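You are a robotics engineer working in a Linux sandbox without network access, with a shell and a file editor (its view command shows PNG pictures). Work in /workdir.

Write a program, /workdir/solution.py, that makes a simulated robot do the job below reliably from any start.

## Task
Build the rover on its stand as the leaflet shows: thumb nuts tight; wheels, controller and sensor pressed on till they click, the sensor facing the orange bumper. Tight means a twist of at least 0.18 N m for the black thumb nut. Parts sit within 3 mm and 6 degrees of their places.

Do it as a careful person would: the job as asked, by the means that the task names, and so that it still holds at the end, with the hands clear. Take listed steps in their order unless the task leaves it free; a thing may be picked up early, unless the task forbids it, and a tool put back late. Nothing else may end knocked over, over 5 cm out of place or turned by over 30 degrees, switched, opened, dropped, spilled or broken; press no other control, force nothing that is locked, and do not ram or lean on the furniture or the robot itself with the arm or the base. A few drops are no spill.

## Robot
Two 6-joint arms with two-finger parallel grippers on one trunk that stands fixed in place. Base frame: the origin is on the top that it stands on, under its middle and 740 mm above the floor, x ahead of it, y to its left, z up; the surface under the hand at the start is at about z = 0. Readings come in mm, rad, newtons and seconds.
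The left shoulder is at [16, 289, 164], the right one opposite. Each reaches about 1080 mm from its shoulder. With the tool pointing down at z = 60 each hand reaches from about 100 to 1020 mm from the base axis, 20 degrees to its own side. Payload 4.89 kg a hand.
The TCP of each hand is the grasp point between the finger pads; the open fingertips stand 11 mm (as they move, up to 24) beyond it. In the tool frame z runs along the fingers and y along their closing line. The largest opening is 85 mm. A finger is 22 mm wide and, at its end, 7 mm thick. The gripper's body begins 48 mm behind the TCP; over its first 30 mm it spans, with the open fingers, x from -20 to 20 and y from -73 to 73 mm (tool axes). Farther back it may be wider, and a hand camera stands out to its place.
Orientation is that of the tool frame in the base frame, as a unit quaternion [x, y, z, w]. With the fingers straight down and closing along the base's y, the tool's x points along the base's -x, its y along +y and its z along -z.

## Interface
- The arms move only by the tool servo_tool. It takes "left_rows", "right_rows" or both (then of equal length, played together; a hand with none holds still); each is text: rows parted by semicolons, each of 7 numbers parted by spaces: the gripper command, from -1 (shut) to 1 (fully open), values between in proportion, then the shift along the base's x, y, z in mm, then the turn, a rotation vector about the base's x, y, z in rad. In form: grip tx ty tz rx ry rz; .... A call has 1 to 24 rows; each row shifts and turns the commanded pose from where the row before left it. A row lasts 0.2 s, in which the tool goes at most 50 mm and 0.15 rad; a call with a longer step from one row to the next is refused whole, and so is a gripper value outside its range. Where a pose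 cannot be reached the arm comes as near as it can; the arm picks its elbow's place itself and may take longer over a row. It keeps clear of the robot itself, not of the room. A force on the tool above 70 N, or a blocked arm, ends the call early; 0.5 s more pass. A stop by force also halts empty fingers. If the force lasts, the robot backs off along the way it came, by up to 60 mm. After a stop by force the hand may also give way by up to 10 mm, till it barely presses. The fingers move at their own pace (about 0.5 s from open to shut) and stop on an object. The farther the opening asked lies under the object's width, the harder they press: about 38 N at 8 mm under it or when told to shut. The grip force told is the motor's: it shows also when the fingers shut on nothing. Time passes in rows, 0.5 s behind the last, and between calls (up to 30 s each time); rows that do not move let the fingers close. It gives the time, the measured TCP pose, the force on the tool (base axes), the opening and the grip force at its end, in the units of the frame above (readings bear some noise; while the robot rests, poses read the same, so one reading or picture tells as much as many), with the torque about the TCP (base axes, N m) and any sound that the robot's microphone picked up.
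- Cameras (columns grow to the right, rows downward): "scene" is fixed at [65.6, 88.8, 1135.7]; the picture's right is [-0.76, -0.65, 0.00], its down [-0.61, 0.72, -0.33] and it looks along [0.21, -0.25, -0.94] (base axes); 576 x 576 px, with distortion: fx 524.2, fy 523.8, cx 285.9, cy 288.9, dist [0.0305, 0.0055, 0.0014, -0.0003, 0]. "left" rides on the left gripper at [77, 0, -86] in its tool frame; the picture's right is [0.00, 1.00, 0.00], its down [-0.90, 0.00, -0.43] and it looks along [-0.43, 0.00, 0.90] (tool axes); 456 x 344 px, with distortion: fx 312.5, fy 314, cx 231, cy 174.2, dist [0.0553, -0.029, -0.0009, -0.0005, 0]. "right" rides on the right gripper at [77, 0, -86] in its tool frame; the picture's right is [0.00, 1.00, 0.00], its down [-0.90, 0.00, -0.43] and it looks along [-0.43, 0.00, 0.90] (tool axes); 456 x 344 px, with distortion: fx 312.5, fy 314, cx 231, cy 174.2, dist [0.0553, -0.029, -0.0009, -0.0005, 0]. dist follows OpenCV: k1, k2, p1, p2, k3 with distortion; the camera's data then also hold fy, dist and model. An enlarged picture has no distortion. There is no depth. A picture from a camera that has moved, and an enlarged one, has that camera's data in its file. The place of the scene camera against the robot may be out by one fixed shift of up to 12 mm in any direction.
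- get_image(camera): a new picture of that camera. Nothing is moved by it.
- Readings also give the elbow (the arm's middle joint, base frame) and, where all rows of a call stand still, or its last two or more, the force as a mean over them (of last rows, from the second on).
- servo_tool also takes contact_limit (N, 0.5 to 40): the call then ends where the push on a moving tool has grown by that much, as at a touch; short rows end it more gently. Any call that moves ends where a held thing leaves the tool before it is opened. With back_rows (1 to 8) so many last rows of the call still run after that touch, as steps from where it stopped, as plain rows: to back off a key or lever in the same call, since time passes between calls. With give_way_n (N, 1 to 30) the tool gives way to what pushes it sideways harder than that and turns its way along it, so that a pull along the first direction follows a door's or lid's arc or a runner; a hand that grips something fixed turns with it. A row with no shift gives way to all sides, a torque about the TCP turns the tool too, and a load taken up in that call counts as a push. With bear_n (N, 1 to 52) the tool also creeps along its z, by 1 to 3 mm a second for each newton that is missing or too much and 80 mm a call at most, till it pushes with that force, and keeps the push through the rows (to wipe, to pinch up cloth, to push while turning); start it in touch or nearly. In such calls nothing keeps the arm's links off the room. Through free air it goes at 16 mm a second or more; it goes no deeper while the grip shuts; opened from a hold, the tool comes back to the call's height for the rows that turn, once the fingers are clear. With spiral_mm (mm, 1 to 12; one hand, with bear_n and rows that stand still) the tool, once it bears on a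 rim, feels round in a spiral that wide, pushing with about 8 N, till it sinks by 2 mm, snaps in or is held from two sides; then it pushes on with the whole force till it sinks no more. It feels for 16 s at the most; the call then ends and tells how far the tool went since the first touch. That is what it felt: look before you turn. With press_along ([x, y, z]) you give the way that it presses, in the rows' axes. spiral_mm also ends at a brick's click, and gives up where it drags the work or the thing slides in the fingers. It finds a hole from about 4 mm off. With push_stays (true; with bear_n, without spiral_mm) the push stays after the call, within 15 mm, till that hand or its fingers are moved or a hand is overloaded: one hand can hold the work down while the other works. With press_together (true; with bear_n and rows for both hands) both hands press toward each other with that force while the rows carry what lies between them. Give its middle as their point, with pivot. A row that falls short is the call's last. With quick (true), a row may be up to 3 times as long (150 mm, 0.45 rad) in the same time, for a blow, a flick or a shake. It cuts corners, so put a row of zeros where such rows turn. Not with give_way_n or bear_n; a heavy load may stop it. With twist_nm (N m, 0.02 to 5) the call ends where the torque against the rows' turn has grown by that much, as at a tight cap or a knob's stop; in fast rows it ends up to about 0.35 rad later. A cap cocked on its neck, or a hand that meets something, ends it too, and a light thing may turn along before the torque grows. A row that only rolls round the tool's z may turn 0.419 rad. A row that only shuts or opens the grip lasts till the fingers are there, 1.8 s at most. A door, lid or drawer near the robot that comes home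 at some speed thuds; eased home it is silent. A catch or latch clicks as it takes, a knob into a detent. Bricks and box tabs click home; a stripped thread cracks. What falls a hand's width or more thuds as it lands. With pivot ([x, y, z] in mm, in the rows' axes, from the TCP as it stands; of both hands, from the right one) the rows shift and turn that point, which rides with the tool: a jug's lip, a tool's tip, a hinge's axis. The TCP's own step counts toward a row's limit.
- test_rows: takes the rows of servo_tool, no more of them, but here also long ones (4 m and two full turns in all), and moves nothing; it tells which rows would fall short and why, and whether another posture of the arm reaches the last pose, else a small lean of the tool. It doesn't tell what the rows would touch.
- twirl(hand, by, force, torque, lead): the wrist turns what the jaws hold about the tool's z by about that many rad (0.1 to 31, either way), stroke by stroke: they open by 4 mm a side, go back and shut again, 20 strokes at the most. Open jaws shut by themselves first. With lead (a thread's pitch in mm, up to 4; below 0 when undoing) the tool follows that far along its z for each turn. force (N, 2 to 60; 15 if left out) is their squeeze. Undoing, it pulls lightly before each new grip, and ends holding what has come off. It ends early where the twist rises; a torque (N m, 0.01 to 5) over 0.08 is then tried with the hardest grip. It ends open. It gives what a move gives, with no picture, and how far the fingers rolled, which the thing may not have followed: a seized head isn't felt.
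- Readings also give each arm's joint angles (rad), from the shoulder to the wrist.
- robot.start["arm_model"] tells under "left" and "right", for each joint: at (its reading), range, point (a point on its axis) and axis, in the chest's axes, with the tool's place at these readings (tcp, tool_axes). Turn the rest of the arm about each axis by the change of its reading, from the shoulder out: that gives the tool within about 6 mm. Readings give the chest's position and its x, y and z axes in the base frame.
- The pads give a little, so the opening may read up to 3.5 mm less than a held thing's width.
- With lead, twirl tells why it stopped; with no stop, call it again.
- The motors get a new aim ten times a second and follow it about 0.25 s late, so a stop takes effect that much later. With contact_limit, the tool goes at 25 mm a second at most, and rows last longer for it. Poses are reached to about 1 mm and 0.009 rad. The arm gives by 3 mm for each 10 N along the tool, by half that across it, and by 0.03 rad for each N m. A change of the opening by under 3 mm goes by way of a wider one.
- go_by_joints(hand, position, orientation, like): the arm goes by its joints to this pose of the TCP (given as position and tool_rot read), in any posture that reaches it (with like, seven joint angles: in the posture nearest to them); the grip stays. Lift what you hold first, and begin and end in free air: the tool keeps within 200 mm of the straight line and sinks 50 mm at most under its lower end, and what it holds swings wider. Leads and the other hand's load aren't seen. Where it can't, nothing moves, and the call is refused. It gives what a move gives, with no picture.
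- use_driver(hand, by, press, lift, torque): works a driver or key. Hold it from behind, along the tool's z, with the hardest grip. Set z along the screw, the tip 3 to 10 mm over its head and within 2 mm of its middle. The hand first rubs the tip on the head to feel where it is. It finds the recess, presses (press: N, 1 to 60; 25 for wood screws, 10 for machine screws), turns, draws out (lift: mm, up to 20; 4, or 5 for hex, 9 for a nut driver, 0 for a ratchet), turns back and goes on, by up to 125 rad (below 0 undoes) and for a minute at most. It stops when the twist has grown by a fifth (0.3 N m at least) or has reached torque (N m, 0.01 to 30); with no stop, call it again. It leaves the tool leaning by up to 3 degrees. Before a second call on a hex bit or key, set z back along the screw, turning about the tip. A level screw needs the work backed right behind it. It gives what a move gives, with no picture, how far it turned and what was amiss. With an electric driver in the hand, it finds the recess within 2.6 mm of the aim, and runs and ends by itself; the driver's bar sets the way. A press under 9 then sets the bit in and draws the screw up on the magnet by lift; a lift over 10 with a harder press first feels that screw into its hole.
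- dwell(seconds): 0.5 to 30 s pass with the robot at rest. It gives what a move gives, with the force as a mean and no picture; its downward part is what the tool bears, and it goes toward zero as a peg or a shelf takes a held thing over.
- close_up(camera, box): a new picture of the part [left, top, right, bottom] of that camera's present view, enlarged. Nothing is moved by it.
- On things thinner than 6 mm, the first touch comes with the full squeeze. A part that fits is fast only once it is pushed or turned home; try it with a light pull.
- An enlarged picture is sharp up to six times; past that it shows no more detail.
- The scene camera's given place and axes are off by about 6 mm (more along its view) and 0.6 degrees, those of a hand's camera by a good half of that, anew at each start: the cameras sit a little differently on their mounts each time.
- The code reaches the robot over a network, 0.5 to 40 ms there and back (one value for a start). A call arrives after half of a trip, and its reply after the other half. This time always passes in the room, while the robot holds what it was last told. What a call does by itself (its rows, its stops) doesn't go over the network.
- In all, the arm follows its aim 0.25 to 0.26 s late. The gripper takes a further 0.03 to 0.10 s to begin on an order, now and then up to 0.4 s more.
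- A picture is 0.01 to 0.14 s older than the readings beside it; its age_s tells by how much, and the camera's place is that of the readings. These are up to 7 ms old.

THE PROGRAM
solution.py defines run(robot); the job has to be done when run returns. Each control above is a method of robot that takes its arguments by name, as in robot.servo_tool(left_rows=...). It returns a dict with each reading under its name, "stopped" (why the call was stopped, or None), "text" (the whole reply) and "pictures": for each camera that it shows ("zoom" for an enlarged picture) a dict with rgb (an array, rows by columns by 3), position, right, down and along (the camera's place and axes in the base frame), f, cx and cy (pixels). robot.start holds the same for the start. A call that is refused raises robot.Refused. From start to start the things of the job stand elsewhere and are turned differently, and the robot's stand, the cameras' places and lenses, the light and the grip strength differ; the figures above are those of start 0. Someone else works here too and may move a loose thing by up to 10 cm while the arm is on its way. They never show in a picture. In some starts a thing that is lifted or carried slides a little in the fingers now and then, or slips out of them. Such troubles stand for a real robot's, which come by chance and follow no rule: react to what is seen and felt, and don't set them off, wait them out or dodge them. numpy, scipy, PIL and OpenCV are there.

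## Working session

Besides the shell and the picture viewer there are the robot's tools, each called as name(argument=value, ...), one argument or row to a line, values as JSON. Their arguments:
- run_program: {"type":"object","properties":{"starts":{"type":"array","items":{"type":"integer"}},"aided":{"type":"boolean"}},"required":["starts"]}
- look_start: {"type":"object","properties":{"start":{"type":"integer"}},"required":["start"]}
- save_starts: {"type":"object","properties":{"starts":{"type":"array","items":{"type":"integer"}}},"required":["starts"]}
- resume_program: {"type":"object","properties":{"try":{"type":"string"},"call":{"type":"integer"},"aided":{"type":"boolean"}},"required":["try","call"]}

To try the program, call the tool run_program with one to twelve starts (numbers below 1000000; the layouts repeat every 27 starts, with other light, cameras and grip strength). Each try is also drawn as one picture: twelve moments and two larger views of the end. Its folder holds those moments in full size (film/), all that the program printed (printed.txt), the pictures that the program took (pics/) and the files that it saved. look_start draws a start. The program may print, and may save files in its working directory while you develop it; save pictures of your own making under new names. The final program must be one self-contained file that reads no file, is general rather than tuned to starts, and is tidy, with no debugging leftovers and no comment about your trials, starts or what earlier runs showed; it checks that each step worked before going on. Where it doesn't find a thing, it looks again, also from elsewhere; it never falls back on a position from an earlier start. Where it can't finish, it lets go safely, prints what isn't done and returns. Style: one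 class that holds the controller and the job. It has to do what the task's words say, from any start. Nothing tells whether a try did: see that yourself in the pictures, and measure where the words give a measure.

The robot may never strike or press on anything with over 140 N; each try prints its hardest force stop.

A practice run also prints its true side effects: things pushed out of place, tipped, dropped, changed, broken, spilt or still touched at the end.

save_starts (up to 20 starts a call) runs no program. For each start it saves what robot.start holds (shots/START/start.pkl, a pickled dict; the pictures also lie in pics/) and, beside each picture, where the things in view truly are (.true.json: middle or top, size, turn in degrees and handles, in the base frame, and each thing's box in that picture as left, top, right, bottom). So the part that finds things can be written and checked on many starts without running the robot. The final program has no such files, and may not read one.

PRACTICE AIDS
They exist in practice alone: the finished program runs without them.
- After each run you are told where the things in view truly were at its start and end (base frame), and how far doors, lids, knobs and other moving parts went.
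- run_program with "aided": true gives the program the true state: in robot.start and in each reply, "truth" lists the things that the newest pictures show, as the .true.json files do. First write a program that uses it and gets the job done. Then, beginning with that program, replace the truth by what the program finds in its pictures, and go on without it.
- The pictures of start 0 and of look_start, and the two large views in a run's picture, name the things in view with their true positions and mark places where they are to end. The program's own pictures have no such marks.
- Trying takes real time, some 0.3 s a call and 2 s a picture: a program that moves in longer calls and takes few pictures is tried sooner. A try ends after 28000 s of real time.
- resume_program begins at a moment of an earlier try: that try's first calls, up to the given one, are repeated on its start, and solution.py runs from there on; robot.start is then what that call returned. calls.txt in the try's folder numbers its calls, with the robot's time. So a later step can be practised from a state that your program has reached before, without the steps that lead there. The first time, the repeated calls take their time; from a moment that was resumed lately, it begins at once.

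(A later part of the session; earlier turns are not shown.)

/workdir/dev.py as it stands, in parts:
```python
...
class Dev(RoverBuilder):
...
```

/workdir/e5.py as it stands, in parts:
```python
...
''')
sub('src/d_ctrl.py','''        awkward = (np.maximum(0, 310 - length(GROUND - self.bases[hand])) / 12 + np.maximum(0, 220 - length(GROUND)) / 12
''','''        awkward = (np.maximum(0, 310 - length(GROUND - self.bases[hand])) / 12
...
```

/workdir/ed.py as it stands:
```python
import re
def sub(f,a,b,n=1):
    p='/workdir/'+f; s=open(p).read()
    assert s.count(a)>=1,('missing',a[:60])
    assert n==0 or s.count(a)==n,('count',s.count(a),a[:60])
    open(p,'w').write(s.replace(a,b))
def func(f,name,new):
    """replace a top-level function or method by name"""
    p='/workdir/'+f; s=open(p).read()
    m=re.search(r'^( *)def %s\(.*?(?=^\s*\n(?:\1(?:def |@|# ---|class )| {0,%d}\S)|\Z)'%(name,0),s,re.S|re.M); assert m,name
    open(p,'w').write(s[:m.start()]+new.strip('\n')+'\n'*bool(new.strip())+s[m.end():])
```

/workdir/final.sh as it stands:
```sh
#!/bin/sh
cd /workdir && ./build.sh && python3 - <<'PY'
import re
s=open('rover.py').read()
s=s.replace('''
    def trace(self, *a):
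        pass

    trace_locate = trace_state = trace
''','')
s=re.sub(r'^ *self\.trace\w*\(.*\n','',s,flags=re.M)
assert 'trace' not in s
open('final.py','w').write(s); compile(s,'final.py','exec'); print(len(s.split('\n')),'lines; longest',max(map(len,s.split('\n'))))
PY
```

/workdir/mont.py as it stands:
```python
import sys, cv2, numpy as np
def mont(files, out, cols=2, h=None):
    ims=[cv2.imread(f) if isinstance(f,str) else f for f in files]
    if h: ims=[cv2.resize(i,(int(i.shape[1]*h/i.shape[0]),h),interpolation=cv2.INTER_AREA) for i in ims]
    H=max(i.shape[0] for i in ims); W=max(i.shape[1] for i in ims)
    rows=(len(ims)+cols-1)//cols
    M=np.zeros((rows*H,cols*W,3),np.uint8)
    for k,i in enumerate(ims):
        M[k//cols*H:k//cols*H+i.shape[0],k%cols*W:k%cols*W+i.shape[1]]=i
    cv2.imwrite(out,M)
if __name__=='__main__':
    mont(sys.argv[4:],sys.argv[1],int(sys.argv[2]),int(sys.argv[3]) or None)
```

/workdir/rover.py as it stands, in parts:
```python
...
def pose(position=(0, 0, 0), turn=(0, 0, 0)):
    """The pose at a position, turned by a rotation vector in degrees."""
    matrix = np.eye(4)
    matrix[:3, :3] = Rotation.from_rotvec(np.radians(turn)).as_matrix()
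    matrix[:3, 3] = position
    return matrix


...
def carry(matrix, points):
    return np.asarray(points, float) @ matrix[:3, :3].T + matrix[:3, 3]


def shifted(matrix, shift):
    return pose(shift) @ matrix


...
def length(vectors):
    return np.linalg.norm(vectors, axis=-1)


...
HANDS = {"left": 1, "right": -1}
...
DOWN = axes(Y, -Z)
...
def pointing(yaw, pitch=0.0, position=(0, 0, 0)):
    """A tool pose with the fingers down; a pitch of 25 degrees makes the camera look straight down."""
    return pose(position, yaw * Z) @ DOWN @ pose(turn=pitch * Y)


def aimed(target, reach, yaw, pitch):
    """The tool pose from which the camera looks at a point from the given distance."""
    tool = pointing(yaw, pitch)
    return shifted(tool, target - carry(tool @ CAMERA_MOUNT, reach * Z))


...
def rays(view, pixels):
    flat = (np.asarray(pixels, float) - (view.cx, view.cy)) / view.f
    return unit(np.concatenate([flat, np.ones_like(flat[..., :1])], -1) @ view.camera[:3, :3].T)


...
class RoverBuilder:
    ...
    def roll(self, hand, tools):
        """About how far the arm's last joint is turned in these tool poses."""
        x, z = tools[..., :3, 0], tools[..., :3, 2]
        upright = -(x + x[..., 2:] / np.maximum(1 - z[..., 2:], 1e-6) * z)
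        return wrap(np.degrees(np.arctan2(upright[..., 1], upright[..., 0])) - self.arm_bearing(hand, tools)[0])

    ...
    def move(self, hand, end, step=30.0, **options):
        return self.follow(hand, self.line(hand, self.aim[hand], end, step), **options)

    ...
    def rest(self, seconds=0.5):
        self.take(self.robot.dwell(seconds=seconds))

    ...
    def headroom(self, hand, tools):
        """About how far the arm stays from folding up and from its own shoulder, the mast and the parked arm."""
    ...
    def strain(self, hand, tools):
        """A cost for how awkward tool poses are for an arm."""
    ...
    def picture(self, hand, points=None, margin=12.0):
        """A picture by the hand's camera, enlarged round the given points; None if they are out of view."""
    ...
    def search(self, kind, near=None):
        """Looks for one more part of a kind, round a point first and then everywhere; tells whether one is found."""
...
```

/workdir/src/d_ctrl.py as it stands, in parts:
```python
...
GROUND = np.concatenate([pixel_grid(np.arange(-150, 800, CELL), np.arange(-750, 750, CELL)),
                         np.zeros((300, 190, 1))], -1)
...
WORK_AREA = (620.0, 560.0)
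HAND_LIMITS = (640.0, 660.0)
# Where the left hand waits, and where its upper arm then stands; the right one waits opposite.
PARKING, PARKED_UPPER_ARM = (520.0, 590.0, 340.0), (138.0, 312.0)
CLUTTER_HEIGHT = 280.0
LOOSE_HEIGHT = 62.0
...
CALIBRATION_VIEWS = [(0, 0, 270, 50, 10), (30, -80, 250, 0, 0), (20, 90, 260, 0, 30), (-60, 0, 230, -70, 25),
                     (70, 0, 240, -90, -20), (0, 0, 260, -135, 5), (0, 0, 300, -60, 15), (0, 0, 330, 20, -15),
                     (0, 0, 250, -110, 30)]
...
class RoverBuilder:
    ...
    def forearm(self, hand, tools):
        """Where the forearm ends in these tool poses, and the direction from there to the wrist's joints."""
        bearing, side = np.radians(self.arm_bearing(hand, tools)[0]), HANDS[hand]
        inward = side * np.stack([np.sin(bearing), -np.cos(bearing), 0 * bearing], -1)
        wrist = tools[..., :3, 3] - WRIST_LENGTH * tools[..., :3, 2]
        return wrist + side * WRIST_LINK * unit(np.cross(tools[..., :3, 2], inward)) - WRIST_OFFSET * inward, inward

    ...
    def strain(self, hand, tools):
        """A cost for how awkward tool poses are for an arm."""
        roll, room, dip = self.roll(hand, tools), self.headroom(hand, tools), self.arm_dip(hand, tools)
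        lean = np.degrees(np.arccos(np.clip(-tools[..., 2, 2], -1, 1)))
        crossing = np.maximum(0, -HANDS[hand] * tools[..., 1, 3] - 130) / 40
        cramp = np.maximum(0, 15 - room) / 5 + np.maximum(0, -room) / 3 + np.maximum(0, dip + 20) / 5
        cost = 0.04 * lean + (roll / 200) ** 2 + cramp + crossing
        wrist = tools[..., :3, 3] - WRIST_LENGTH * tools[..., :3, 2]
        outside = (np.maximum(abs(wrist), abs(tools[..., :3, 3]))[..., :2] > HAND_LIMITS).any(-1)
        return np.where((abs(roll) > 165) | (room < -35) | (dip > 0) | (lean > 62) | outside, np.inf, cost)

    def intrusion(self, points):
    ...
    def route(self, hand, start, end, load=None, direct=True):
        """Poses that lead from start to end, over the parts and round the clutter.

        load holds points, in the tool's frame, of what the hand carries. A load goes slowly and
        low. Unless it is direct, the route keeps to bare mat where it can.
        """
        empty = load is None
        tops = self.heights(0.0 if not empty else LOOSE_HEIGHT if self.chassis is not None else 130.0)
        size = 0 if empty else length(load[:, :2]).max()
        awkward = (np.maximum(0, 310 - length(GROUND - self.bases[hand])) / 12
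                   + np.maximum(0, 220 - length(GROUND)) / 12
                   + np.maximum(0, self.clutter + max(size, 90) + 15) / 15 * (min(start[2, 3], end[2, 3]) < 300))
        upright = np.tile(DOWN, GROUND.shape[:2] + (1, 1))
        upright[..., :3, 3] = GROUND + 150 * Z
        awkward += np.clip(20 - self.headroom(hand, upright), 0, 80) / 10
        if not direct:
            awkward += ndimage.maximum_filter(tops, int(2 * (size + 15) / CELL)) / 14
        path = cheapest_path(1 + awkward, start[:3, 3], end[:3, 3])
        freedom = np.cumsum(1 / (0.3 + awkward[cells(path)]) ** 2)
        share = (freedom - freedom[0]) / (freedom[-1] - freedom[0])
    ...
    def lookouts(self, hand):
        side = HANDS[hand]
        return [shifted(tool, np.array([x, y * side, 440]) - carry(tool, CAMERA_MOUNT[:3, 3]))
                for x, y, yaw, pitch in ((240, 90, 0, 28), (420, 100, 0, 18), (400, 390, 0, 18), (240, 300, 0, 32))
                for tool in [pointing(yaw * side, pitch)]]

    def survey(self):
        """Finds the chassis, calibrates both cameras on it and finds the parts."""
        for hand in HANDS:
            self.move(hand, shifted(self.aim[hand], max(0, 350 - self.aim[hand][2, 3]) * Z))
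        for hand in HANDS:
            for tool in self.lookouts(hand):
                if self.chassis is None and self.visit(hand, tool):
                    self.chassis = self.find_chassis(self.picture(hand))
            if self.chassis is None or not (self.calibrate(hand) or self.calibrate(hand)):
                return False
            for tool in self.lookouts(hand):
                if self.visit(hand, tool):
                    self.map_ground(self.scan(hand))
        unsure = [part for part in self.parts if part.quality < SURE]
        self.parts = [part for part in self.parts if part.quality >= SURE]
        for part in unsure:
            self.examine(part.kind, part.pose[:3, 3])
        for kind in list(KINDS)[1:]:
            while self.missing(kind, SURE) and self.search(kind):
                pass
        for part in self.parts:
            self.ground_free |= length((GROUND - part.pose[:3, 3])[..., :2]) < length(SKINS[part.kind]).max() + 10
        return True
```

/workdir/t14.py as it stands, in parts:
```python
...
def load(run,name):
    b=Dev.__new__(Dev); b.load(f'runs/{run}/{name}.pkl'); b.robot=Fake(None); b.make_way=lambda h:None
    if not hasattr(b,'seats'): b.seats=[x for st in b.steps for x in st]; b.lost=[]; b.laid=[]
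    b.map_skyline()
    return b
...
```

```bash
cd /workdir && grep -v '^$' runs/026_start115/printed.txt; cat > t41.py <<'E'
from t14 import *
b=load('025_start115','survey')
out=pickle.load(open('runs/026_start115/reach.pkl','rb'))
for tool,hc,c,spare,l in sorted(out,key=lambda o:(o[3],-b.headroom('right',o[0]))):
    m=re.search(r'\(row (\d+): ([^;]*); short by (\S+) mm',l)
    print(int(spare),tool[:3,3].round(),tool[:3,2].round(2),'roll %4.0f room %4.0f strain %5.1f hc %.1f cr %.1f'%(b.roll('right',tool),b.headroom('right',tool),b.strain('right',tool),hc,c),(m[1],m[2][-12:],m[3]) if m else 'OK')
E
python3 t41.py | awk 'NR<=50 || /OK/'
```

```text
[ 140.37 -316.74   33.84   68.93  -69.49   68.97]
104 33
0 [ 143. -298.   44.] [-0.23 -0.5  -0.84] roll -118 room   19 strain   1.7 hc 2.3 cr 0.0 OK
0 [ 143. -298.   44.] [-0.23 -0.5  -0.84] roll   62 room   19 strain   1.4 hc 2.0 cr 0.0 OK
0 [ 145. -307.   51.] [-0.19 -0.71 -0.68] roll -124 room   16 strain   2.3 hc 2.0 cr 0.0 OK
0 [ 145. -307.   51.] [-0.19 -0.71 -0.68] roll   56 room   16 strain   2.0 hc 2.1 cr 0.0 OK
0 [ 149. -314.   49.] [-0.36 -0.7  -0.61] roll -111 room   14 strain   2.6 hc 2.0 cr 0.0 OK
0 [ 149. -314.   49.] [-0.36 -0.7  -0.61] roll   69 room   14 strain   2.4 hc 2.2 cr 0.0 OK
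0 [ 141. -298.   45.] [-0.   -0.5  -0.87] roll -131 room   14 strain   1.8 hc 2.3 cr 0.0 OK
0 [ 140. -307.   51.] [-0.01 -0.71 -0.71] roll -138 room   14 strain   2.6 hc 2.0 cr 0.0 OK
0 [ 140. -307.   51.] [-0.01 -0.71 -0.71] roll   42 room   14 strain   2.1 hc 2.1 cr 0.0 OK
0 [ 136. -307.   51.] [ 0.18 -0.71 -0.68] roll -152 room   11 strain   3.2 hc 2.0 cr 0.0 OK
0 [ 143. -311.   42.] [-0.19 -0.71 -0.68] roll -124 room   11 strain   3.1 hc 0.8 cr 2.0 ('24', "robot's body", '9.0')
0 [ 143. -311.   42.] [-0.19 -0.71 -0.68] roll   56 room   11 strain   2.8 hc 0.9 cr 2.0 ('24', "robot's body", '9.0')
0 [ 140. -311.   43.] [-0.01 -0.71 -0.71] roll -137 room    9 strain   3.5 hc 0.8 cr 2.0 ('24', "robot's body", '9.0')
0 [ 140. -311.   43.] [-0.01 -0.71 -0.71] roll   43 room    9 strain   3.1 hc 0.9 cr 2.0 ('24', "robot's body", '9.0')
0 [ 144. -312.   48.] [-0.23 -0.5  -0.84] roll -115 room    8 strain   3.2 hc 1.6 cr 0.0 OK
0 [ 144. -312.   48.] [-0.23 -0.5  -0.84] roll   65 room    8 strain   2.9 hc 1.7 cr 0.0 OK
0 [ 138. -311.   42.] [ 0.18 -0.71 -0.68] roll -151 room    7 strain   4.0 hc 0.8 cr 2.0 ('24', "robot's body", '9.0')
0 [ 148. -312.   47.] [-0.44 -0.5  -0.75] roll -106 room    5 strain   3.9 hc 1.6 cr 0.1 OK
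0 [ 148. -312.   47.] [-0.44 -0.5  -0.75] roll   74 room    5 strain   3.8 hc 1.7 cr 0.1 OK
0 [ 136. -307.   51.] [ 0.18 -0.71 -0.68] roll   28 room    4 strain   4.0 hc 2.1 cr 0.0 OK
0 [ 140. -312.   49.] [-0.   -0.5  -0.87] roll -128 room    2 strain   4.2 hc 1.6 cr 0.0 OK
0 [ 142. -317.   40.] [-0.23 -0.5  -0.84] roll -115 room    2 strain   4.2 hc 0.0 cr 0.0 ('17', "robot's body", '9.0')
0 [ 142. -317.   40.] [-0.23 -0.5  -0.84] roll   65 room    2 strain   4.0 hc 0.1 cr 0.0 ('18', "robot's body", '11.0')
0 [ 141. -298.   45.] [-0.   -0.5  -0.87] roll   49 room    1 strain   4.0 hc 2.0 cr 0.0 OK
0 [ 138. -311.   42.] [ 0.18 -0.71 -0.68] roll   29 room    1 strain   4.8 hc 0.9 cr 2.0 ('23', "robot's body", '10.0')
0 [ 132. -313.   49.] [ 0.35 -0.71 -0.61] roll -167 room   -0 strain   inf hc 2.0 cr 0.0 ('14', 'he shoulder)', '13.0')
0 [ 140. -317.   40.] [-0.   -0.5  -0.87] roll -127 room   -2 strain   5.9 hc 0.0 cr 0.0 ('18', "robot's body", '11.0')
0 [ 138. -298.   44.] [ 0.22 -0.5  -0.84] roll -146 room   -3 strain   6.7 hc 2.3 cr 0.0 OK
0 [ 140. -312.   49.] [-0.   -0.5  -0.87] roll   52 room   -8 strain   8.6 hc 1.7 cr 0.0 ('23', "robot's body", '7.0')
0 [ 140. -317.   40.] [-0.   -0.5  -0.87] roll   53 room  -12 strain  10.6 hc 0.1 cr 0.0 ('18', "robot's body", '11.0')
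0 [ 144. -302.   48.] [-0.25 -0.26 -0.93] roll -105 room  -12 strain  10.7 hc 2.3 cr 0.0 ('16', "robot's body", '73.0')
0 [ 144. -302.   48.] [-0.25 -0.26 -0.93] roll   75 room  -12 strain  10.5 hc 2.0 cr 0.0 ('18', "robot's body", '74.0')
0 [ 149. -309.   48.] [-0.48 -0.26 -0.84] roll  -97 room  -12 strain  11.2 hc 1.7 cr 0.0 ('16', "robot's body", '39.0')
0 [ 149. -309.   48.] [-0.48 -0.26 -0.84] roll   83 room  -12 strain  11.2 hc 1.6 cr 0.0 ('18', "robot's body", '40.0')
0 [ 132. -313.   49.] [ 0.35 -0.71 -0.61] roll   13 room  -13 strain  11.9 hc 2.2 cr 0.0 ('23', "robot's body", '10.0')
0 [ 136. -311.   48.] [ 0.22 -0.5  -0.84] roll -144 room  -13 strain  11.8 hc 1.6 cr 0.0 ('19', "robot's body", '4.0')
0 [ 146. -317.   44.] [-0.48 -0.26 -0.84] roll  -95 room  -14 strain  12.2 hc 0.8 cr 0.8 ('16', "robot's body", '50.0')
0 [ 146. -317.   44.] [-0.48 -0.26 -0.84] roll   85 room  -14 strain  12.2 hc 0.9 cr 0.8 ('18', "robot's body", '52.0')
0 [ 138. -298.   44.] [ 0.22 -0.5  -0.84] roll   34 room  -18 strain  13.7 hc 2.0 cr 0.0 OK
0 [ 142. -318.   41.] [-0.25 -0.26 -0.93] roll -100 room  -22 strain  15.8 hc 0.0 cr 0.0 ('15', "robot's body", '9.0')
0 [ 142. -318.   41.] [-0.25 -0.26 -0.93] roll   80 room  -22 strain  15.7 hc 0.1 cr 0.0 ('17', "robot's body", '9.0')
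0 [ 140. -302.   48.] [-0.   -0.26 -0.97] roll -114 room  -22 strain  15.9 hc 2.3 cr 0.0 ('16', "robot's body", '10.0')
0 [ 145. -316.   50.] [-0.25 -0.26 -0.93] roll -100 room  -23 strain  16.2 hc 1.6 cr 0.0 ('16', "robot's body", '86.0')
0 [ 145. -316.   50.] [-0.25 -0.26 -0.93] roll   80 room  -23 strain  16.1 hc 1.7 cr 0.0 ('18', "robot's body", '87.0')
0 [ 133. -311.   47.] [ 0.43 -0.5  -0.75] roll -161 room  -24 strain  18.2 hc 1.6 cr 0.1 ('13', 'he shoulder)', '6.0')
0 [ 139. -316.   40.] [ 0.22 -0.5  -0.84] roll -142 room  -25 strain  17.9 hc 0.0 cr 0.0 ('19', "robot's body", '15.0')
0 [ 140. -302.   48.] [-0.   -0.26 -0.97] roll   66 room  -26 strain  17.8 hc 2.0 cr 0.0 ('17', "robot's body", '10.0')
0 [ 136. -311.   48.] [ 0.22 -0.5  -0.84] roll   36 room  -29 strain  20.1 hc 1.7 cr 0.0 ('17', "robot's body", '12.0')
0 [ 140. -316.   51.] [-0.   -0.26 -0.97] roll -109 room  -32 strain  21.1 hc 1.6 cr 0.0 ('16', "robot's body", '21.0')
0 [ 139. -316.   40.] [ 0.22 -0.5  -0.84] roll   38 room  -32 strain  21.7 hc 0.1 cr 0.0 ('17', "robot's body", '20.0')
1 [ 182. -317.   31.] [-0.87  0.01 -0.5 ] roll    5 room   30 strain   2.4 hc 3.5 cr 0.7 OK
1 [ 182. -317.   47.] [-0.87  0.01 -0.5 ] roll    5 room   27 strain   2.4 hc 2.0 cr 0.0 OK
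1 [ 172. -317.   40.] [-0.87  0.01 -0.5 ] roll    5 room   22 strain   2.4 hc 3.9 cr 0.0 OK
1 [ 176. -317.   60.] [-0.87  0.01 -0.5 ] roll    5 room   16 strain   2.4 hc 2.1 cr 0.0 OK
1 [ 166. -317.   52.] [-0.87  0.01 -0.5 ] roll    5 room   10 strain   3.3 hc 4.6 cr 0.0 OK
1 [ 165. -317.   63.] [-0.87  0.01 -0.5 ] roll    5 room    5 strain   4.5 hc 2.2 cr 0.0 OK
1 [ 180. -317.   44.] [-0.71  0.01 -0.71] roll    6 room   -4 strain   6.8 hc 2.9 cr 0.0 OK
1 [ 156. -317.   62.] [-0.87  0.01 -0.5 ] roll    6 room   -4 strain   7.5 hc 0.4 cr 0.0 OK
1 [ 159. -317.   72.] [-0.87  0.01 -0.5 ] roll    5 room   -6 strain   8.4 hc 4.5 cr 0.0 OK
1 [ 174. -317.   57.] [-0.71  0.01 -0.71] roll    6 room   -8 strain   9.2 hc 2.9 cr 0.0 OK
1 [ 172. -317.   39.] [-0.71  0.01 -0.71] roll    6 room  -12 strain  11.3 hc 2.0 cr 0.9 OK
1 [ 167. -317.   52.] [-0.71  0.01 -0.71] roll    6 room  -17 strain  13.9 hc 1.9 cr 0.0 OK
1 [ 164. -317.   66.] [-0.71  0.01 -0.71] roll    6 room  -17 strain  14.0 hc 4.0 cr 0.0 OK
1 [ 153. -317.   76.] [-0.71  0.01 -0.71] roll    6 room  -28 strain  19.5 hc 4.4 cr 0.0 OK
```

```bash
cd /workdir && for r in 118 120; do echo == $r; grep -v '^$' runs/025_start$r/printed.txt | grep -v 'chassis o' | grep -B7 -A7 'blocked\|passed its limit' | cut -c1-175; done
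```

```text
== 118
   #1 stop: stopped in row 3 (left hand): the arm was blocked; the commanded pose is now the measured one
   #2 stop: stopped in row 2 (right hand): the arm was blocked; the commanded pose is now the measured one
   #3 stop: stopped in row 2 (right hand): the arm was blocked; the commanded pose is now the measured one
[32] cal left True [ 3.02 -0.46  5.87  0.    0.08  0.04] [299.44 -49.09  43.5   -0.     0.    -0.04]
[37]   found battery [142.7 312.    9.3] 0.8
[37]   found motor [ 181.1 -157.6   10.9] 0.89
[37]   found motor [ 318.8 -200.4   10.7] 0.95
[37]   found motor [151.1 125.1  10.9] 0.95
[37]   found motor [272.8  83.3  10.7] 0.88
[37]   found sensor [365.6 365.1  13.9] 0.82
== 120
   #3 stop: stopped in row 3 (right hand): the arm was blocked; the commanded pose is now the measured one
[31] cal left True [ 1.99 -4.6   3.09  0.1   0.    0.12] [300.45  50.2   43.53   0.     0.     0.06]
[36]   found battery [127.3 197.3   9.4] 0.85
[36]   found motor [113.7 -19.1  10.8] 0.94
[36]   found motor [289.5 163.6  10.9] 0.9
[36]   found motor [200.3 191.5  10.7] 0.9
[36]   found motor [238.4 -34.3  10.8] 0.78
[36]   found wheel [228.4 324.8  33.9] 1.0
```

```bash
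cd /workdir && grep -l "^   #[0-9] stop" runs/*/printed.txt; head -6 runs/025_start118/calls.txt; head -6 runs/025_start120/calls.txt; ls runs/025_start118 | grep -v '^o\|^grip\|^loc' ; ls runs/025_start118/film runs/025_start118/pics | head -30
```

```text
runs/025_start118/printed.txt
runs/025_start120/printed.txt
1 1.4 s servo_tool
2 2.6 s servo_tool
3 3.7 s servo_tool
4 3.8 s test_rows
5 7.3 s servo_tool
6 7.3 s close_up
1 0.7 s servo_tool
2 1.9 s servo_tool
3 3.0 s servo_tool
4 3.1 s test_rows
5 5.6 s servo_tool
6 5.6 s close_up
calls.txt
film
film.png
pics
printed.txt
seat13.pkl
seat17.pkl
seat8.pkl
seat9.pkl
solution.py
survey.pkl
runs/025_start118/film:
00_0s.png
01_49s.png
02_88s.png
03_150s.png
04_233s.png
05_324s.png
06_510s.png
07_714s.png
08_933s.png
09_1189s.png
10_1405s.png
11_1668s.png

runs/025_start118/pics:
000_left.json
000_left.png
000_right.json
000_right.png
000_scene.json
000_scene.png
007_zoom.json
007_zoom.png
013_zoom.json
013_zoom.png
017_zoom.json
017_zoom.png
022_zoom.json
022_zoom.png
027_zoom.json
```

save_starts(
  starts=[118,120],
)

```text
shots/118: start.pkl, pics/000_scene.true.json, pics/000_right.true.json, pics/000_left.true.json
shots/120: start.pkl, pics/000_scene.true.json, pics/000_right.true.json, pics/000_left.true.json
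```

```bash
cd /workdir && python3 - <<'E'
import pickle
for k in (10,118,12,120,0):
    s=pickle.load(open(f'shots/{k}/start.pkl','rb'))
    print(k,*[ (n,s[n]) for n in ('left_position','left_tool_rot','left_joint angles','right_position','right_tool_rot','right_joint angles')],sep='\n   ')
E
python3 mont.py tmp/a.jpg 2 500 runs/025_start118/film/00_0s.png runs/025_start120/film/00_0s.png shots/118/pics/000_scene.png shots/120/pics/000_scene.png
```

```text
10
   ('left_position', [610.4, 371.2, 332.0])
   ('left_tool_rot', [0.0, 1.0, 0.0, 0.0])
   ('left_joint angles', [-0.157, 0.105, 0.0, 1.499, 1.604, 1.571, -0.157])
   ('right_position', [529.8, -184.6, 325.7])
   ('right_tool_rot', [0.0, 1.0, 0.0, 0.0])
   ('right_joint angles', [0.206, 0.038, 0.0, 1.585, 1.623, 1.571, 0.206])
118
   ('left_position', [668.4, 291.0, 288.1])
   ('left_tool_rot', [0.0, 1.0, 0.0, 0.0])
   ('left_joint angles', [-0.009, 0.281, 0.0, 1.398, 1.679, 1.571, -0.009])
   ('right_position', [644.5, -231.3, 293.3])
   ('right_tool_rot', [0.0, 1.0, 0.0, 0.0])
   ('right_joint angles', [0.093, 0.26, 0.0, 1.412, 1.672, 1.571, 0.093])
12
   ('left_position', [511.5, 230.4, 362.1])
   ('left_tool_rot', [0.0, 1.0, 0.0, 0.0])
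   ('left_joint angles', [0.12, -0.049, 0.0, 1.58, 1.531, 1.571, 0.12])
   ('right_position', [459.4, -120.2, 378.9])
   ('right_tool_rot', [0.0, 1.0, 0.0, 0.001])
   ('right_joint angles', [0.372, -0.023, 0.0, 1.513, 1.491, 1.571, 0.372])
120
   ('left_position', [492.8, 268.4, 368.5])
   ('left_tool_rot', [0.0, 1.0, 0.0, 0.0])
   ('left_joint angles', [0.04, -0.124, 0.0, 1.632, 1.506, 1.571, 0.04])
   ('right_position', [638.2, -217.7, 286.7])
   ('right_tool_rot', [0.0, 1.0, 0.0, 0.0])
   ('right_joint angles', [0.117, 0.258, 0.0, 1.431, 1.689, 1.571, 0.117])
0
   ('left_position', [548.9, 116.4, 306.6])
   ('left_tool_rot', [-0.001, 1.0, 0.0, 0.0])
   ('left_joint angles', [0.321, 0.164, 0.0, 1.496, 1.66, 1.571, 0.321])
   ('right_position', [586.5, -379.5, 359.7])
   ('right_tool_rot', [-0.001, 1.0, -0.001, 0.0])
   ('right_joint angles', [-0.18, 0.044, 0.0, 1.494, 1.538, 1.573, -0.18])
```

View /workdir/tmp/a.jpg

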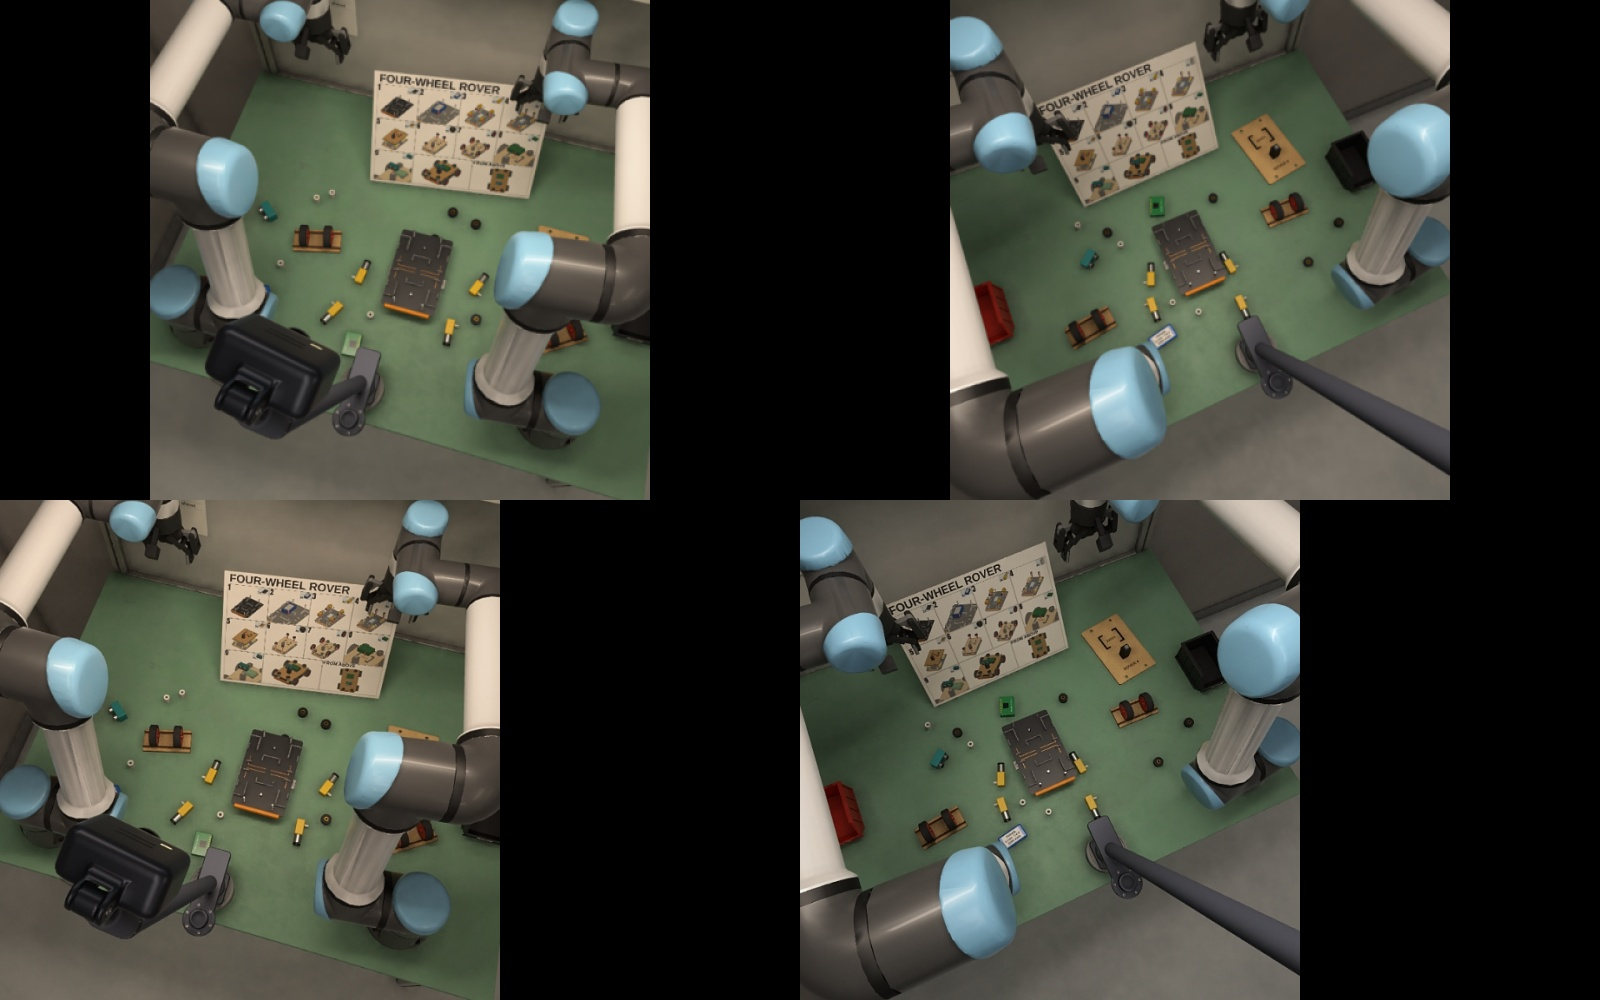

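```bash
cd /workdir && cat > solution.py <<'E'
import sys
sys.path.insert(0,'/workdir')
from dev import *
def run(robot):
    b=Dev(robot)
    for h in HANDS:
        b.move(h,shifted(b.aim[h],(-150,0,0))); print(b.reading['text'][:100])
    b.move('right',shifted(b.aim['right'],(-100,-300,0)))
    k=0
    for p,pitch,yaw in (((400,200,330),115,0),((400,0,330),115,0),((400,100,450),115,0),((400,100,330),140,0)):
        b.move('left',pointing(yaw,pitch-0,p) if False else shifted(pose(turn=-pitch*Y*0.8)@DOWN,p),20); b.rest()
        print(b.reading['text'][:300])
        v=b.picture('left'); k+=1
        cv2.imwrite('w%d.png'%k,cv2.cvtColor(v.rgb.clip(0,255).astype(np.uint8),cv2.COLOR_RGB2BGR)); pickle.dump(v,open('w%d.pkl'%k,'wb'))
    print('\n'*3000)
E
true
```

```text
(no output)
```

run_program(
  starts=[118],
  aided=true,
)

```text
start 118: the program ran to its end; ended at 21 s after 16 calls; force stops 0; side effects: none; picture: runs/028_start118/film.png
truly, at the start (base frame, mm): yellow gear motor middle [274.0, 88.0, 11.0], turned -7.0 degrees; yellow gear motor middle [154.0, 129.0, 11.0], turned 152.0 degrees; yellow gear motor middle [318.0, -206.0, 11.0], turned -22.0 degrees; yellow gear motor middle [182.0, -164.0, 11.0], turned -176.0 degrees; blue battery pack middle [143.0, 311.0, 10.0], turned -139.0 degrees; wooden deck middle [423.0, -379.0, 26.0], turned 90.0 degrees; white spacer middle [171.0, 32.0, 12.0], turned 93.0 degrees; white spacer middle [459.0, 223.0, 12.0], turned -46.0 degrees; white spacer middle [238.0, 284.0, 12.0], turned 113.0 degrees; white spacer middle [435.0, 257.0, 12.0], turned 93.0 degrees; rover wheel middle [333.0, 189.0, 34.0], turned 13.0 degrees; rover wheel middle [319.0, 247.0, 34.0], turned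 -167.0 degrees; rover wheel middle [232.0, -388.0, 34.0], turned 32.0 degrees; rover wheel middle [264.0, -439.0, 34.0], turned -148.0 degrees; black thumb nut middle [231.0, -215.0, 9.0], turned 35.0 degrees; black thumb nut middle [406.0, -67.0, 9.0], turned -56.0 degrees
truly, at the end (base frame, mm): yellow gear motor middle [274.0, 88.0, 11.0], turned -7.0 degrees; yellow gear motor middle [154.0, 129.0, 11.0], turned 152.0 degrees; yellow gear motor middle [318.0, -206.0, 11.0], turned -22.0 degrees; blue battery pack middle [143.0, 311.0, 10.0], turned -139.0 degrees; wooden deck middle [423.0, -379.0, 26.0], turned 90.0 degrees; white spacer middle [171.0, 32.0, 12.0], turned 93.0 degrees; white spacer middle [459.0, 223.0, 12.0], turned -46.0 degrees; white spacer middle [238.0, 284.0, 12.0], turned 113.0 degrees; white spacer middle [435.0, 257.0, 12.0], turned 93.0 degrees; rover wheel middle [319.0, 247.0, 34.0], turned -167.0 degrees; rover wheel middle [232.0, -388.0, 34.0], turned 32.0 degrees; rover wheel middle [264.0, -439.0, 34.0], turned -148.0 degrees; black thumb nut middle [406.0, -67.0, 9.0], turned -56.0 degrees; black thumb nut middle [476.0, -158.0, 9.0], turned -59.0 degrees; black thumb nut middle [492.0, -93.0, 9.0], turned -136.0 degrees; green controller middle [92.0, 54.0, 9.0], turned -176.0 degrees
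```

```bash
cd /workdir && grep -v '^$' runs/028_start118/printed.txt | cut -c1-150 | head -30; python3 mont.py tmp/a.jpg 2 480 runs/028_start118/w?.png
```

```text
time_s: 1.7
left_position: [518.3, 292.8, 289.0]
left_tool_rot: [0.0, 1.0, 0.0, 0.002]
left_force: [
time_s: 3.5
left_position: [518.6, 292.8, 288.9]
left_tool_rot: [0.0, 1.0, 0.0, 0.0]
left_force: [0.
time_s: 10.4
left_position: [400.2, 200.2, 330.5]
left_tool_rot: [-0.002, 0.694, 0.001, 0.72]
left_force: [-0.1, -0.3, 1.1]
left_mean force: [-0.01, -0.07, 0.31]
left_torque: [-0.04, 0.01, 0.03]
left_opening: 85.4
left_gripper_force: 0.1
left_joint angles: [0.564, 0.136, 0.0, 2.62, 4.369, 2.138, -0.
time_s: 14.2
left_position: [399.9, -2.2, 331.3]
left_tool_rot: [0.003, 0.693, -0.002, 0.721]
left_force: [0.1, -0.2, 0.1]
left_mean force: [-0.08, -0.23, 0.35]
left_torque: [-0.01, 0.01, -0.02]
left_opening: 85.4
left_gripper_force: 0.3
left_joint angles: [1.026, 0.469, 0.0, 2.059, 4.173, 2.59, -0.
time_s: 17.3
left_position: [399.7, 98.3, 449.6]
left_tool_rot: [0.002, 0.695, -0.003, 0.719]
left_force: [0.3, 0.0, -0.4]
```

View /workdir/tmp/a.jpg

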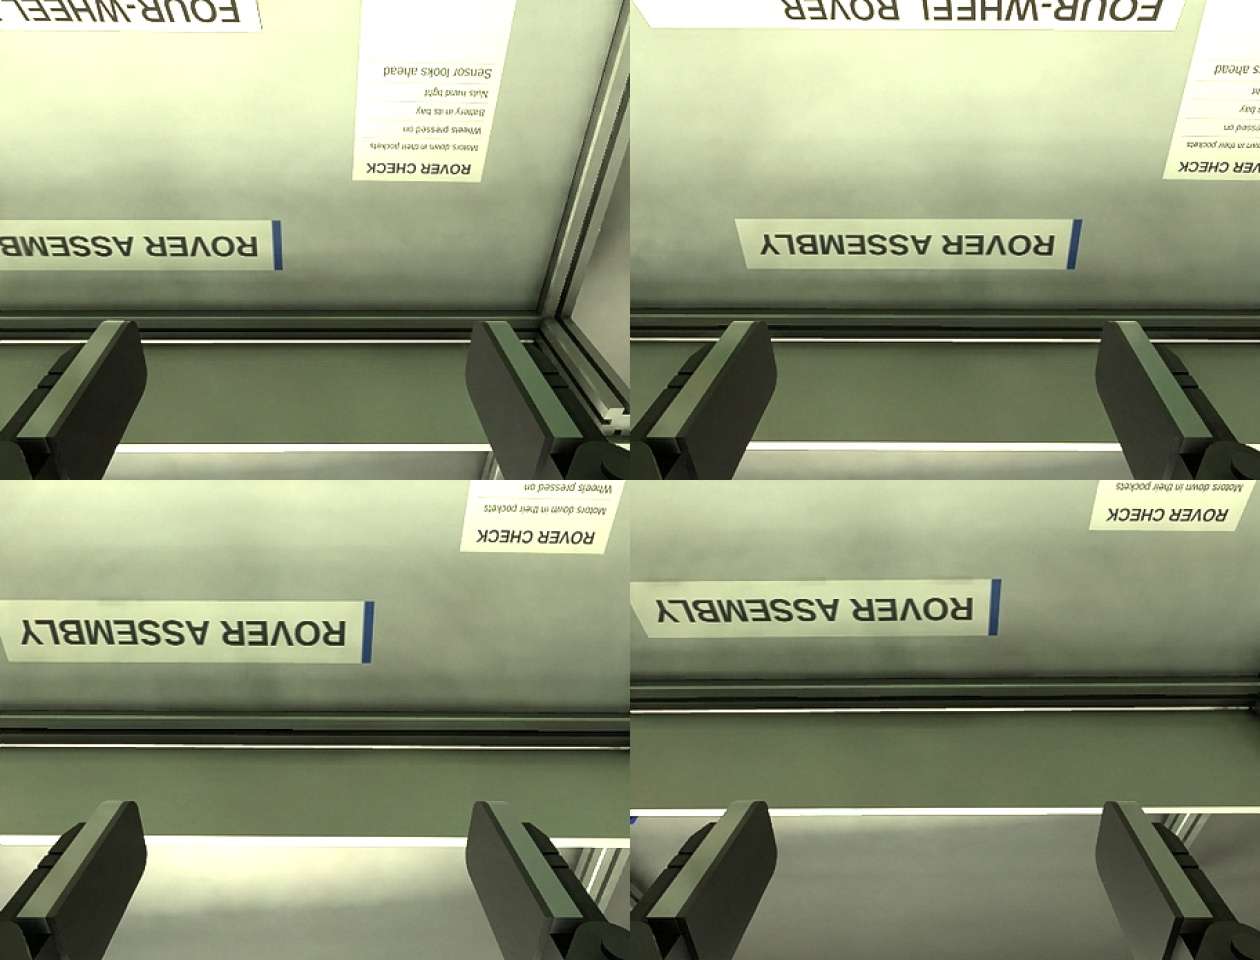

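```bash
cd /workdir && python3 - <<'E'
from dev import *
vs=[pickle.load(open(f'runs/028_start118/w{k}.pkl','rb')) for k in (1,2,3,4)]
def tri(rows):
    A=[];B=[]
    for v,r in zip(vs,rows):
        if r is None: continue
        s=v.rgb.shape[0]/480
        d=rays(v,[(v.cx,r*s)])[0]; n=np.array([-d[2],d[0]]); A.append(n); B.append(n@v.camera[[0,2],3])
    x,res,*_=np.linalg.lstsq(np.array(A),np.array(B),rcond=None); return x.round(),res
print([v.camera[:3,3].round() for v in vs], vs[0].rgb.shape)
print('front lower edge',tri([443,444,836-480,808-480]))
print('front upper edge',tri([451,452,846-480,816-480]))
print('back line',tri([341,340,746-480,710-480]))
print('sign top',tri([269,269,661-480,636-480]))
print('leaflet top',tri([30,29,None,None]))
# corner post in view 1
v=vs[0]; s=v.rgb.shape[0]/480
for px in((537,310),(553,318),(620,415),(600,30)):
    d=rays(v,[np.array(px)*s])[0]; e=v.camera[:3,3]; print(px,[(e+d*(x-e[0])/d[0]).round() for x in (650,700,750,800)])
E
```

```text
[array([317., 200., 250.]), array([316.,  -1., 251.]), array([316., 100., 370.]), array([339., 102., 265.])] (347, 456, 3)
front lower edge (array([624., 646.]), array([4.15]))
front upper edge (array([622., 655.]), array([3.2]))
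back line (array([784., 645.]), array([0.35]))
sign top (array([795., 539.]), array([1.4]))
leaflet top (array([-920.,  210.]), array([], dtype=float64))
(537, 310) [array([650., 405., 496.]), array([700., 435., 532.]), array([750., 466., 569.]), array([800., 497., 606.])]
(553, 318) [array([650., 422., 505.]), array([700., 455., 543.]), array([750., 488., 581.]), array([800., 522., 619.])]
(620, 415) [array([650., 526., 634.]), array([700., 575., 692.]), array([750., 624., 749.]), array([800., 672., 807.])]
(600, 30) [array([650., 394., 261.]), array([700., 423., 263.]), array([750., 452., 264.]), array([800., 481., 266.])]
```

```bash
cd /workdir && cat > tmp/e.py <<'E'
from ed import *
f='src/d_ctrl.py'
sub(f,'''HAND_LIMITS = (640.0, 660.0)
''','''HAND_LIMITS = (640.0, 660.0)
# A shelf overhangs the bench: farther ahead than this, the wrist stays below this height.
SHELF_AHEAD, SHELF_HEIGHT = 530.0, 560.0
''')
sub(f,'''        outside = (np.maximum(abs(wrist), abs(tools[..., :3, 3]))[..., :2] > HAND_LIMITS).any(-1)
''','''        outside = (np.maximum(abs(wrist), abs(tools[..., :3, 3]))[..., :2] > HAND_LIMITS).any(-1)
        outside |= (wrist[..., 0] > SHELF_AHEAD) & (wrist[..., 2] > SHELF_HEIGHT)
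''')
sub(f,'''                   + np.maximum(0, 220 - length(GROUND)) / 12
''','''                   + np.maximum(0, 220 - length(GROUND)) / 12 + np.maximum(0, GROUND[..., 0] - SHELF_AHEAD) / 20
''')
sub(f,'''            self.move(hand, shifted(self.aim[hand], max(0, 350 - self.aim[hand][2, 3]) * Z))
''','''            self.move(hand, shifted(self.aim[hand], min(0, PARKING[0] - self.aim[hand][0, 3]) * X))
            self.move(hand, shifted(self.aim[hand], max(0, PARKING[2] - self.aim[hand][2, 3]) * Z))
''')
sub(f,'PARKING, PARKED_UPPER_ARM = (520.0, 590.0, 340.0)','PARKING, PARKED_UPPER_ARM = (500.0, 590.0, 340.0)')
E
PYTHONPATH=. python3 tmp/e.py && ./final.sh && python3 - <<'E'
from t14 import *
b=load('025_start118','survey')
for h in HANDS:
    side=HANDS[h]
    tools=b.lookouts(h)+[aimed(carry(b.chassis,(x,y*side,0)),r,side*yaw,p) for x,y,r,yaw,p in CALIBRATION_VIEWS]+[pointing(30*side,0,np.array(PARKING)*(1,side,1))]
    for t in tools: print(h,t[:3,3].round(),carry(t,-242*Z).round(),b.forearm(h,t)[0].round(),round(float(b.strain(h,t)),1))
    worst=-1e9
    for a in tools:
        for c in tools:
            if a is not c:
                for t in b.route(h,a,c):
                    w=carry(t,-242*Z); worst=max(worst,min(w[0]-622,w[2]-645))
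    print(worst)
E
```

```text
1962 lines; longest 120
left [268.  90. 328.] [381.  90. 542.] [366. 250. 584.] 1.1
left [467. 100. 334.] [541. 100. 565.] [498. 258. 594.] inf
left [447. 390. 334.] [521. 390. 565.] [399. 498. 595.] 0.7
left [260. 300. 326.] [388. 300. 531.] [298. 430. 584.] 1.3
left [294. -58. 206.] [321. -26. 444.] [343. 139. 443.] 0.6
left [ 300. -130.  184.] [ 300. -130.  426.] [348.  30. 426.] 0.1
left [365.  40. 190.] [486.  40. 400.] [470. 200. 445.] 1.2
left [252. -79. 163.] [ 287. -175.  383.] [349. -27. 424.] 1.0
left [371.  20. 158.] [371. 103. 385.] [347. 266. 368.] 0.9
left [316. -34. 195.] [301. -49. 436.] [334. 114. 437.] 0.4
left [300. -47. 236.] [ 331. -102.  470.] [369.  58. 495.] 0.6
left [190. -90. 232.] [ 132. -111.  465.] [217.  31. 465.] 0.8
left [286. -90. 180.] [ 245. -204.  390.] [318. -59. 426.] 4.9
left [500. 590. 340.] [500. 590. 582.] [340. 635. 582.] 0.0
-72.60481636566135
right [268. -90. 328.] [381. -90. 542.] [ 366. -250.  584.] 1.1
right [ 467. -100.  334.] [ 541. -100.  565.] [ 498. -258.  594.] inf
right [ 447. -390.  334.] [ 521. -390.  565.] [ 399. -498.  595.] 0.7
right [ 260. -300.  326.] [ 388. -300.  531.] [ 298. -430.  584.] 1.3
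right [294. -41. 206.] [321. -73. 444.] [ 316. -240.  446.] 0.6
right [300.  30. 184.] [300.  30. 426.] [ 329. -133.  426.] 0.1
right [ 365. -140.  190.] [ 486. -140.  400.] [ 445. -293.  448.] 1.2
right [252. -20. 163.] [287.  76. 383.] [333. -79. 423.] 1.0
right [ 371. -119.  158.] [ 371. -202.  385.] [ 308. -355.  376.] 0.9
right [316. -65. 195.] [301. -50. 436.] [ 308. -216.  435.] 0.4
right [300. -52. 236.] [331.   2. 470.] [ 348. -161.  494.] 0.6
right [190.  -9. 232.] [132.  12. 465.] [ 204. -137.  462.] 0.9
right [286.  -9. 180.] [245. 105. 390.] [304. -47. 422.] 1.3
right [ 500. -590.  340.] [ 500. -590.  582.] [ 340. -635.  582.] 0.0
-72.60481636566135
```

```bash
cd /workdir && python3 - <<'E'
import re,glob,collections
for d in sorted(glob.glob('runs/025_*')):
    L=[l for l in open(d+'/printed.txt') if l.strip()]
    out=[];seg=[]
    for l in L:
        seg.append(l)
        m=re.search(r'(DONE|FAILED) (.*)',l)
        if m:
            t=''.join(seg); seg=[]
            p,g,s,f=t.count('PLAN'),len(re.findall(r'\] +grip o',t)),t.count('spiral gap'),t.count('FORCED')
            if p>1 or g>1 or s: out.append('%s:p%d g%d s%d f%d'%(m[2].split()[-1],p,g,s,f))
    print(d[5:],'; '.join(out))
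E
```

```text
025_start109 motor:p3 g1 s0 f0; motor:p1 g1 s1 f0; motor:p8 g3 s0 f4; deck:p2 g1 s0 f0; nut:p3 g1 s0 f1; nut:p1 g2 s1 f0; nut:p4 g4 s0 f0; wheel:p3 g1 s0 f2; wheel:p6 g4 s0 f1; controller:p2 g1 s0 f0; sensor:p1 g1 s1 f0
025_start112 battery:p2 g1 s0 f0; motor:p2 g1 s0 f0; spacer:p2 g1 s0 f0; deck:p2 g1 s0 f1; nut:p2 g1 s0 f1; nut:p3 g2 s0 f1; wheel:p2 g2 s0 f0
025_start115 motor:p3 g1 s0 f1; motor:p2 g2 s0 f0; nut:p2 g2 s0 f0; wheel:p1 g1 s1 f0; wheel:p1 g3 s3 f0
025_start117 battery:p2 g1 s0 f1; motor:p2 g1 s0 f1; nut:p2 g1 s0 f1; nut:p2 g1 s0 f1; nut:p2 g1 s0 f0; wheel:p1 g1 s1 f0
025_start118 spacer:p3 g1 s0 f1; nut:p2 g1 s0 f0; nut:p2 g2 s0 f0; nut:p5 g3 s0 f0; wheel:p2 g1 s1 f1
025_start120 battery:p2 g1 s0 f0; nut:p3 g2 s0 f1; nut:p2 g2 s0 f0; nut:p6 g6 s0 f0; wheel:p2 g1 s0 f0; wheel:p1 g1 s1 f0; wheel:p2 g1 s0 f1; sensor:p1 g1 s1 f0
025_start81 motor:p2 g1 s0 f0; spacer:p2 g1 s0 f1; nut:p3 g2 s0 f0; nut:p4 g4 s0 f0; wheel:p2 g1 s0 f0; wheel:p2 g2 s0 f0
025_start84 motor:p3 g2 s0 f0; motor:p3 g3 s0 f0; motor:p4 g2 s0 f1; deck:p2 g1 s0 f1; nut:p2 g2 s0 f0; nut:p4 g4 s0 f0; sensor:p1 g1 s1 f0
```

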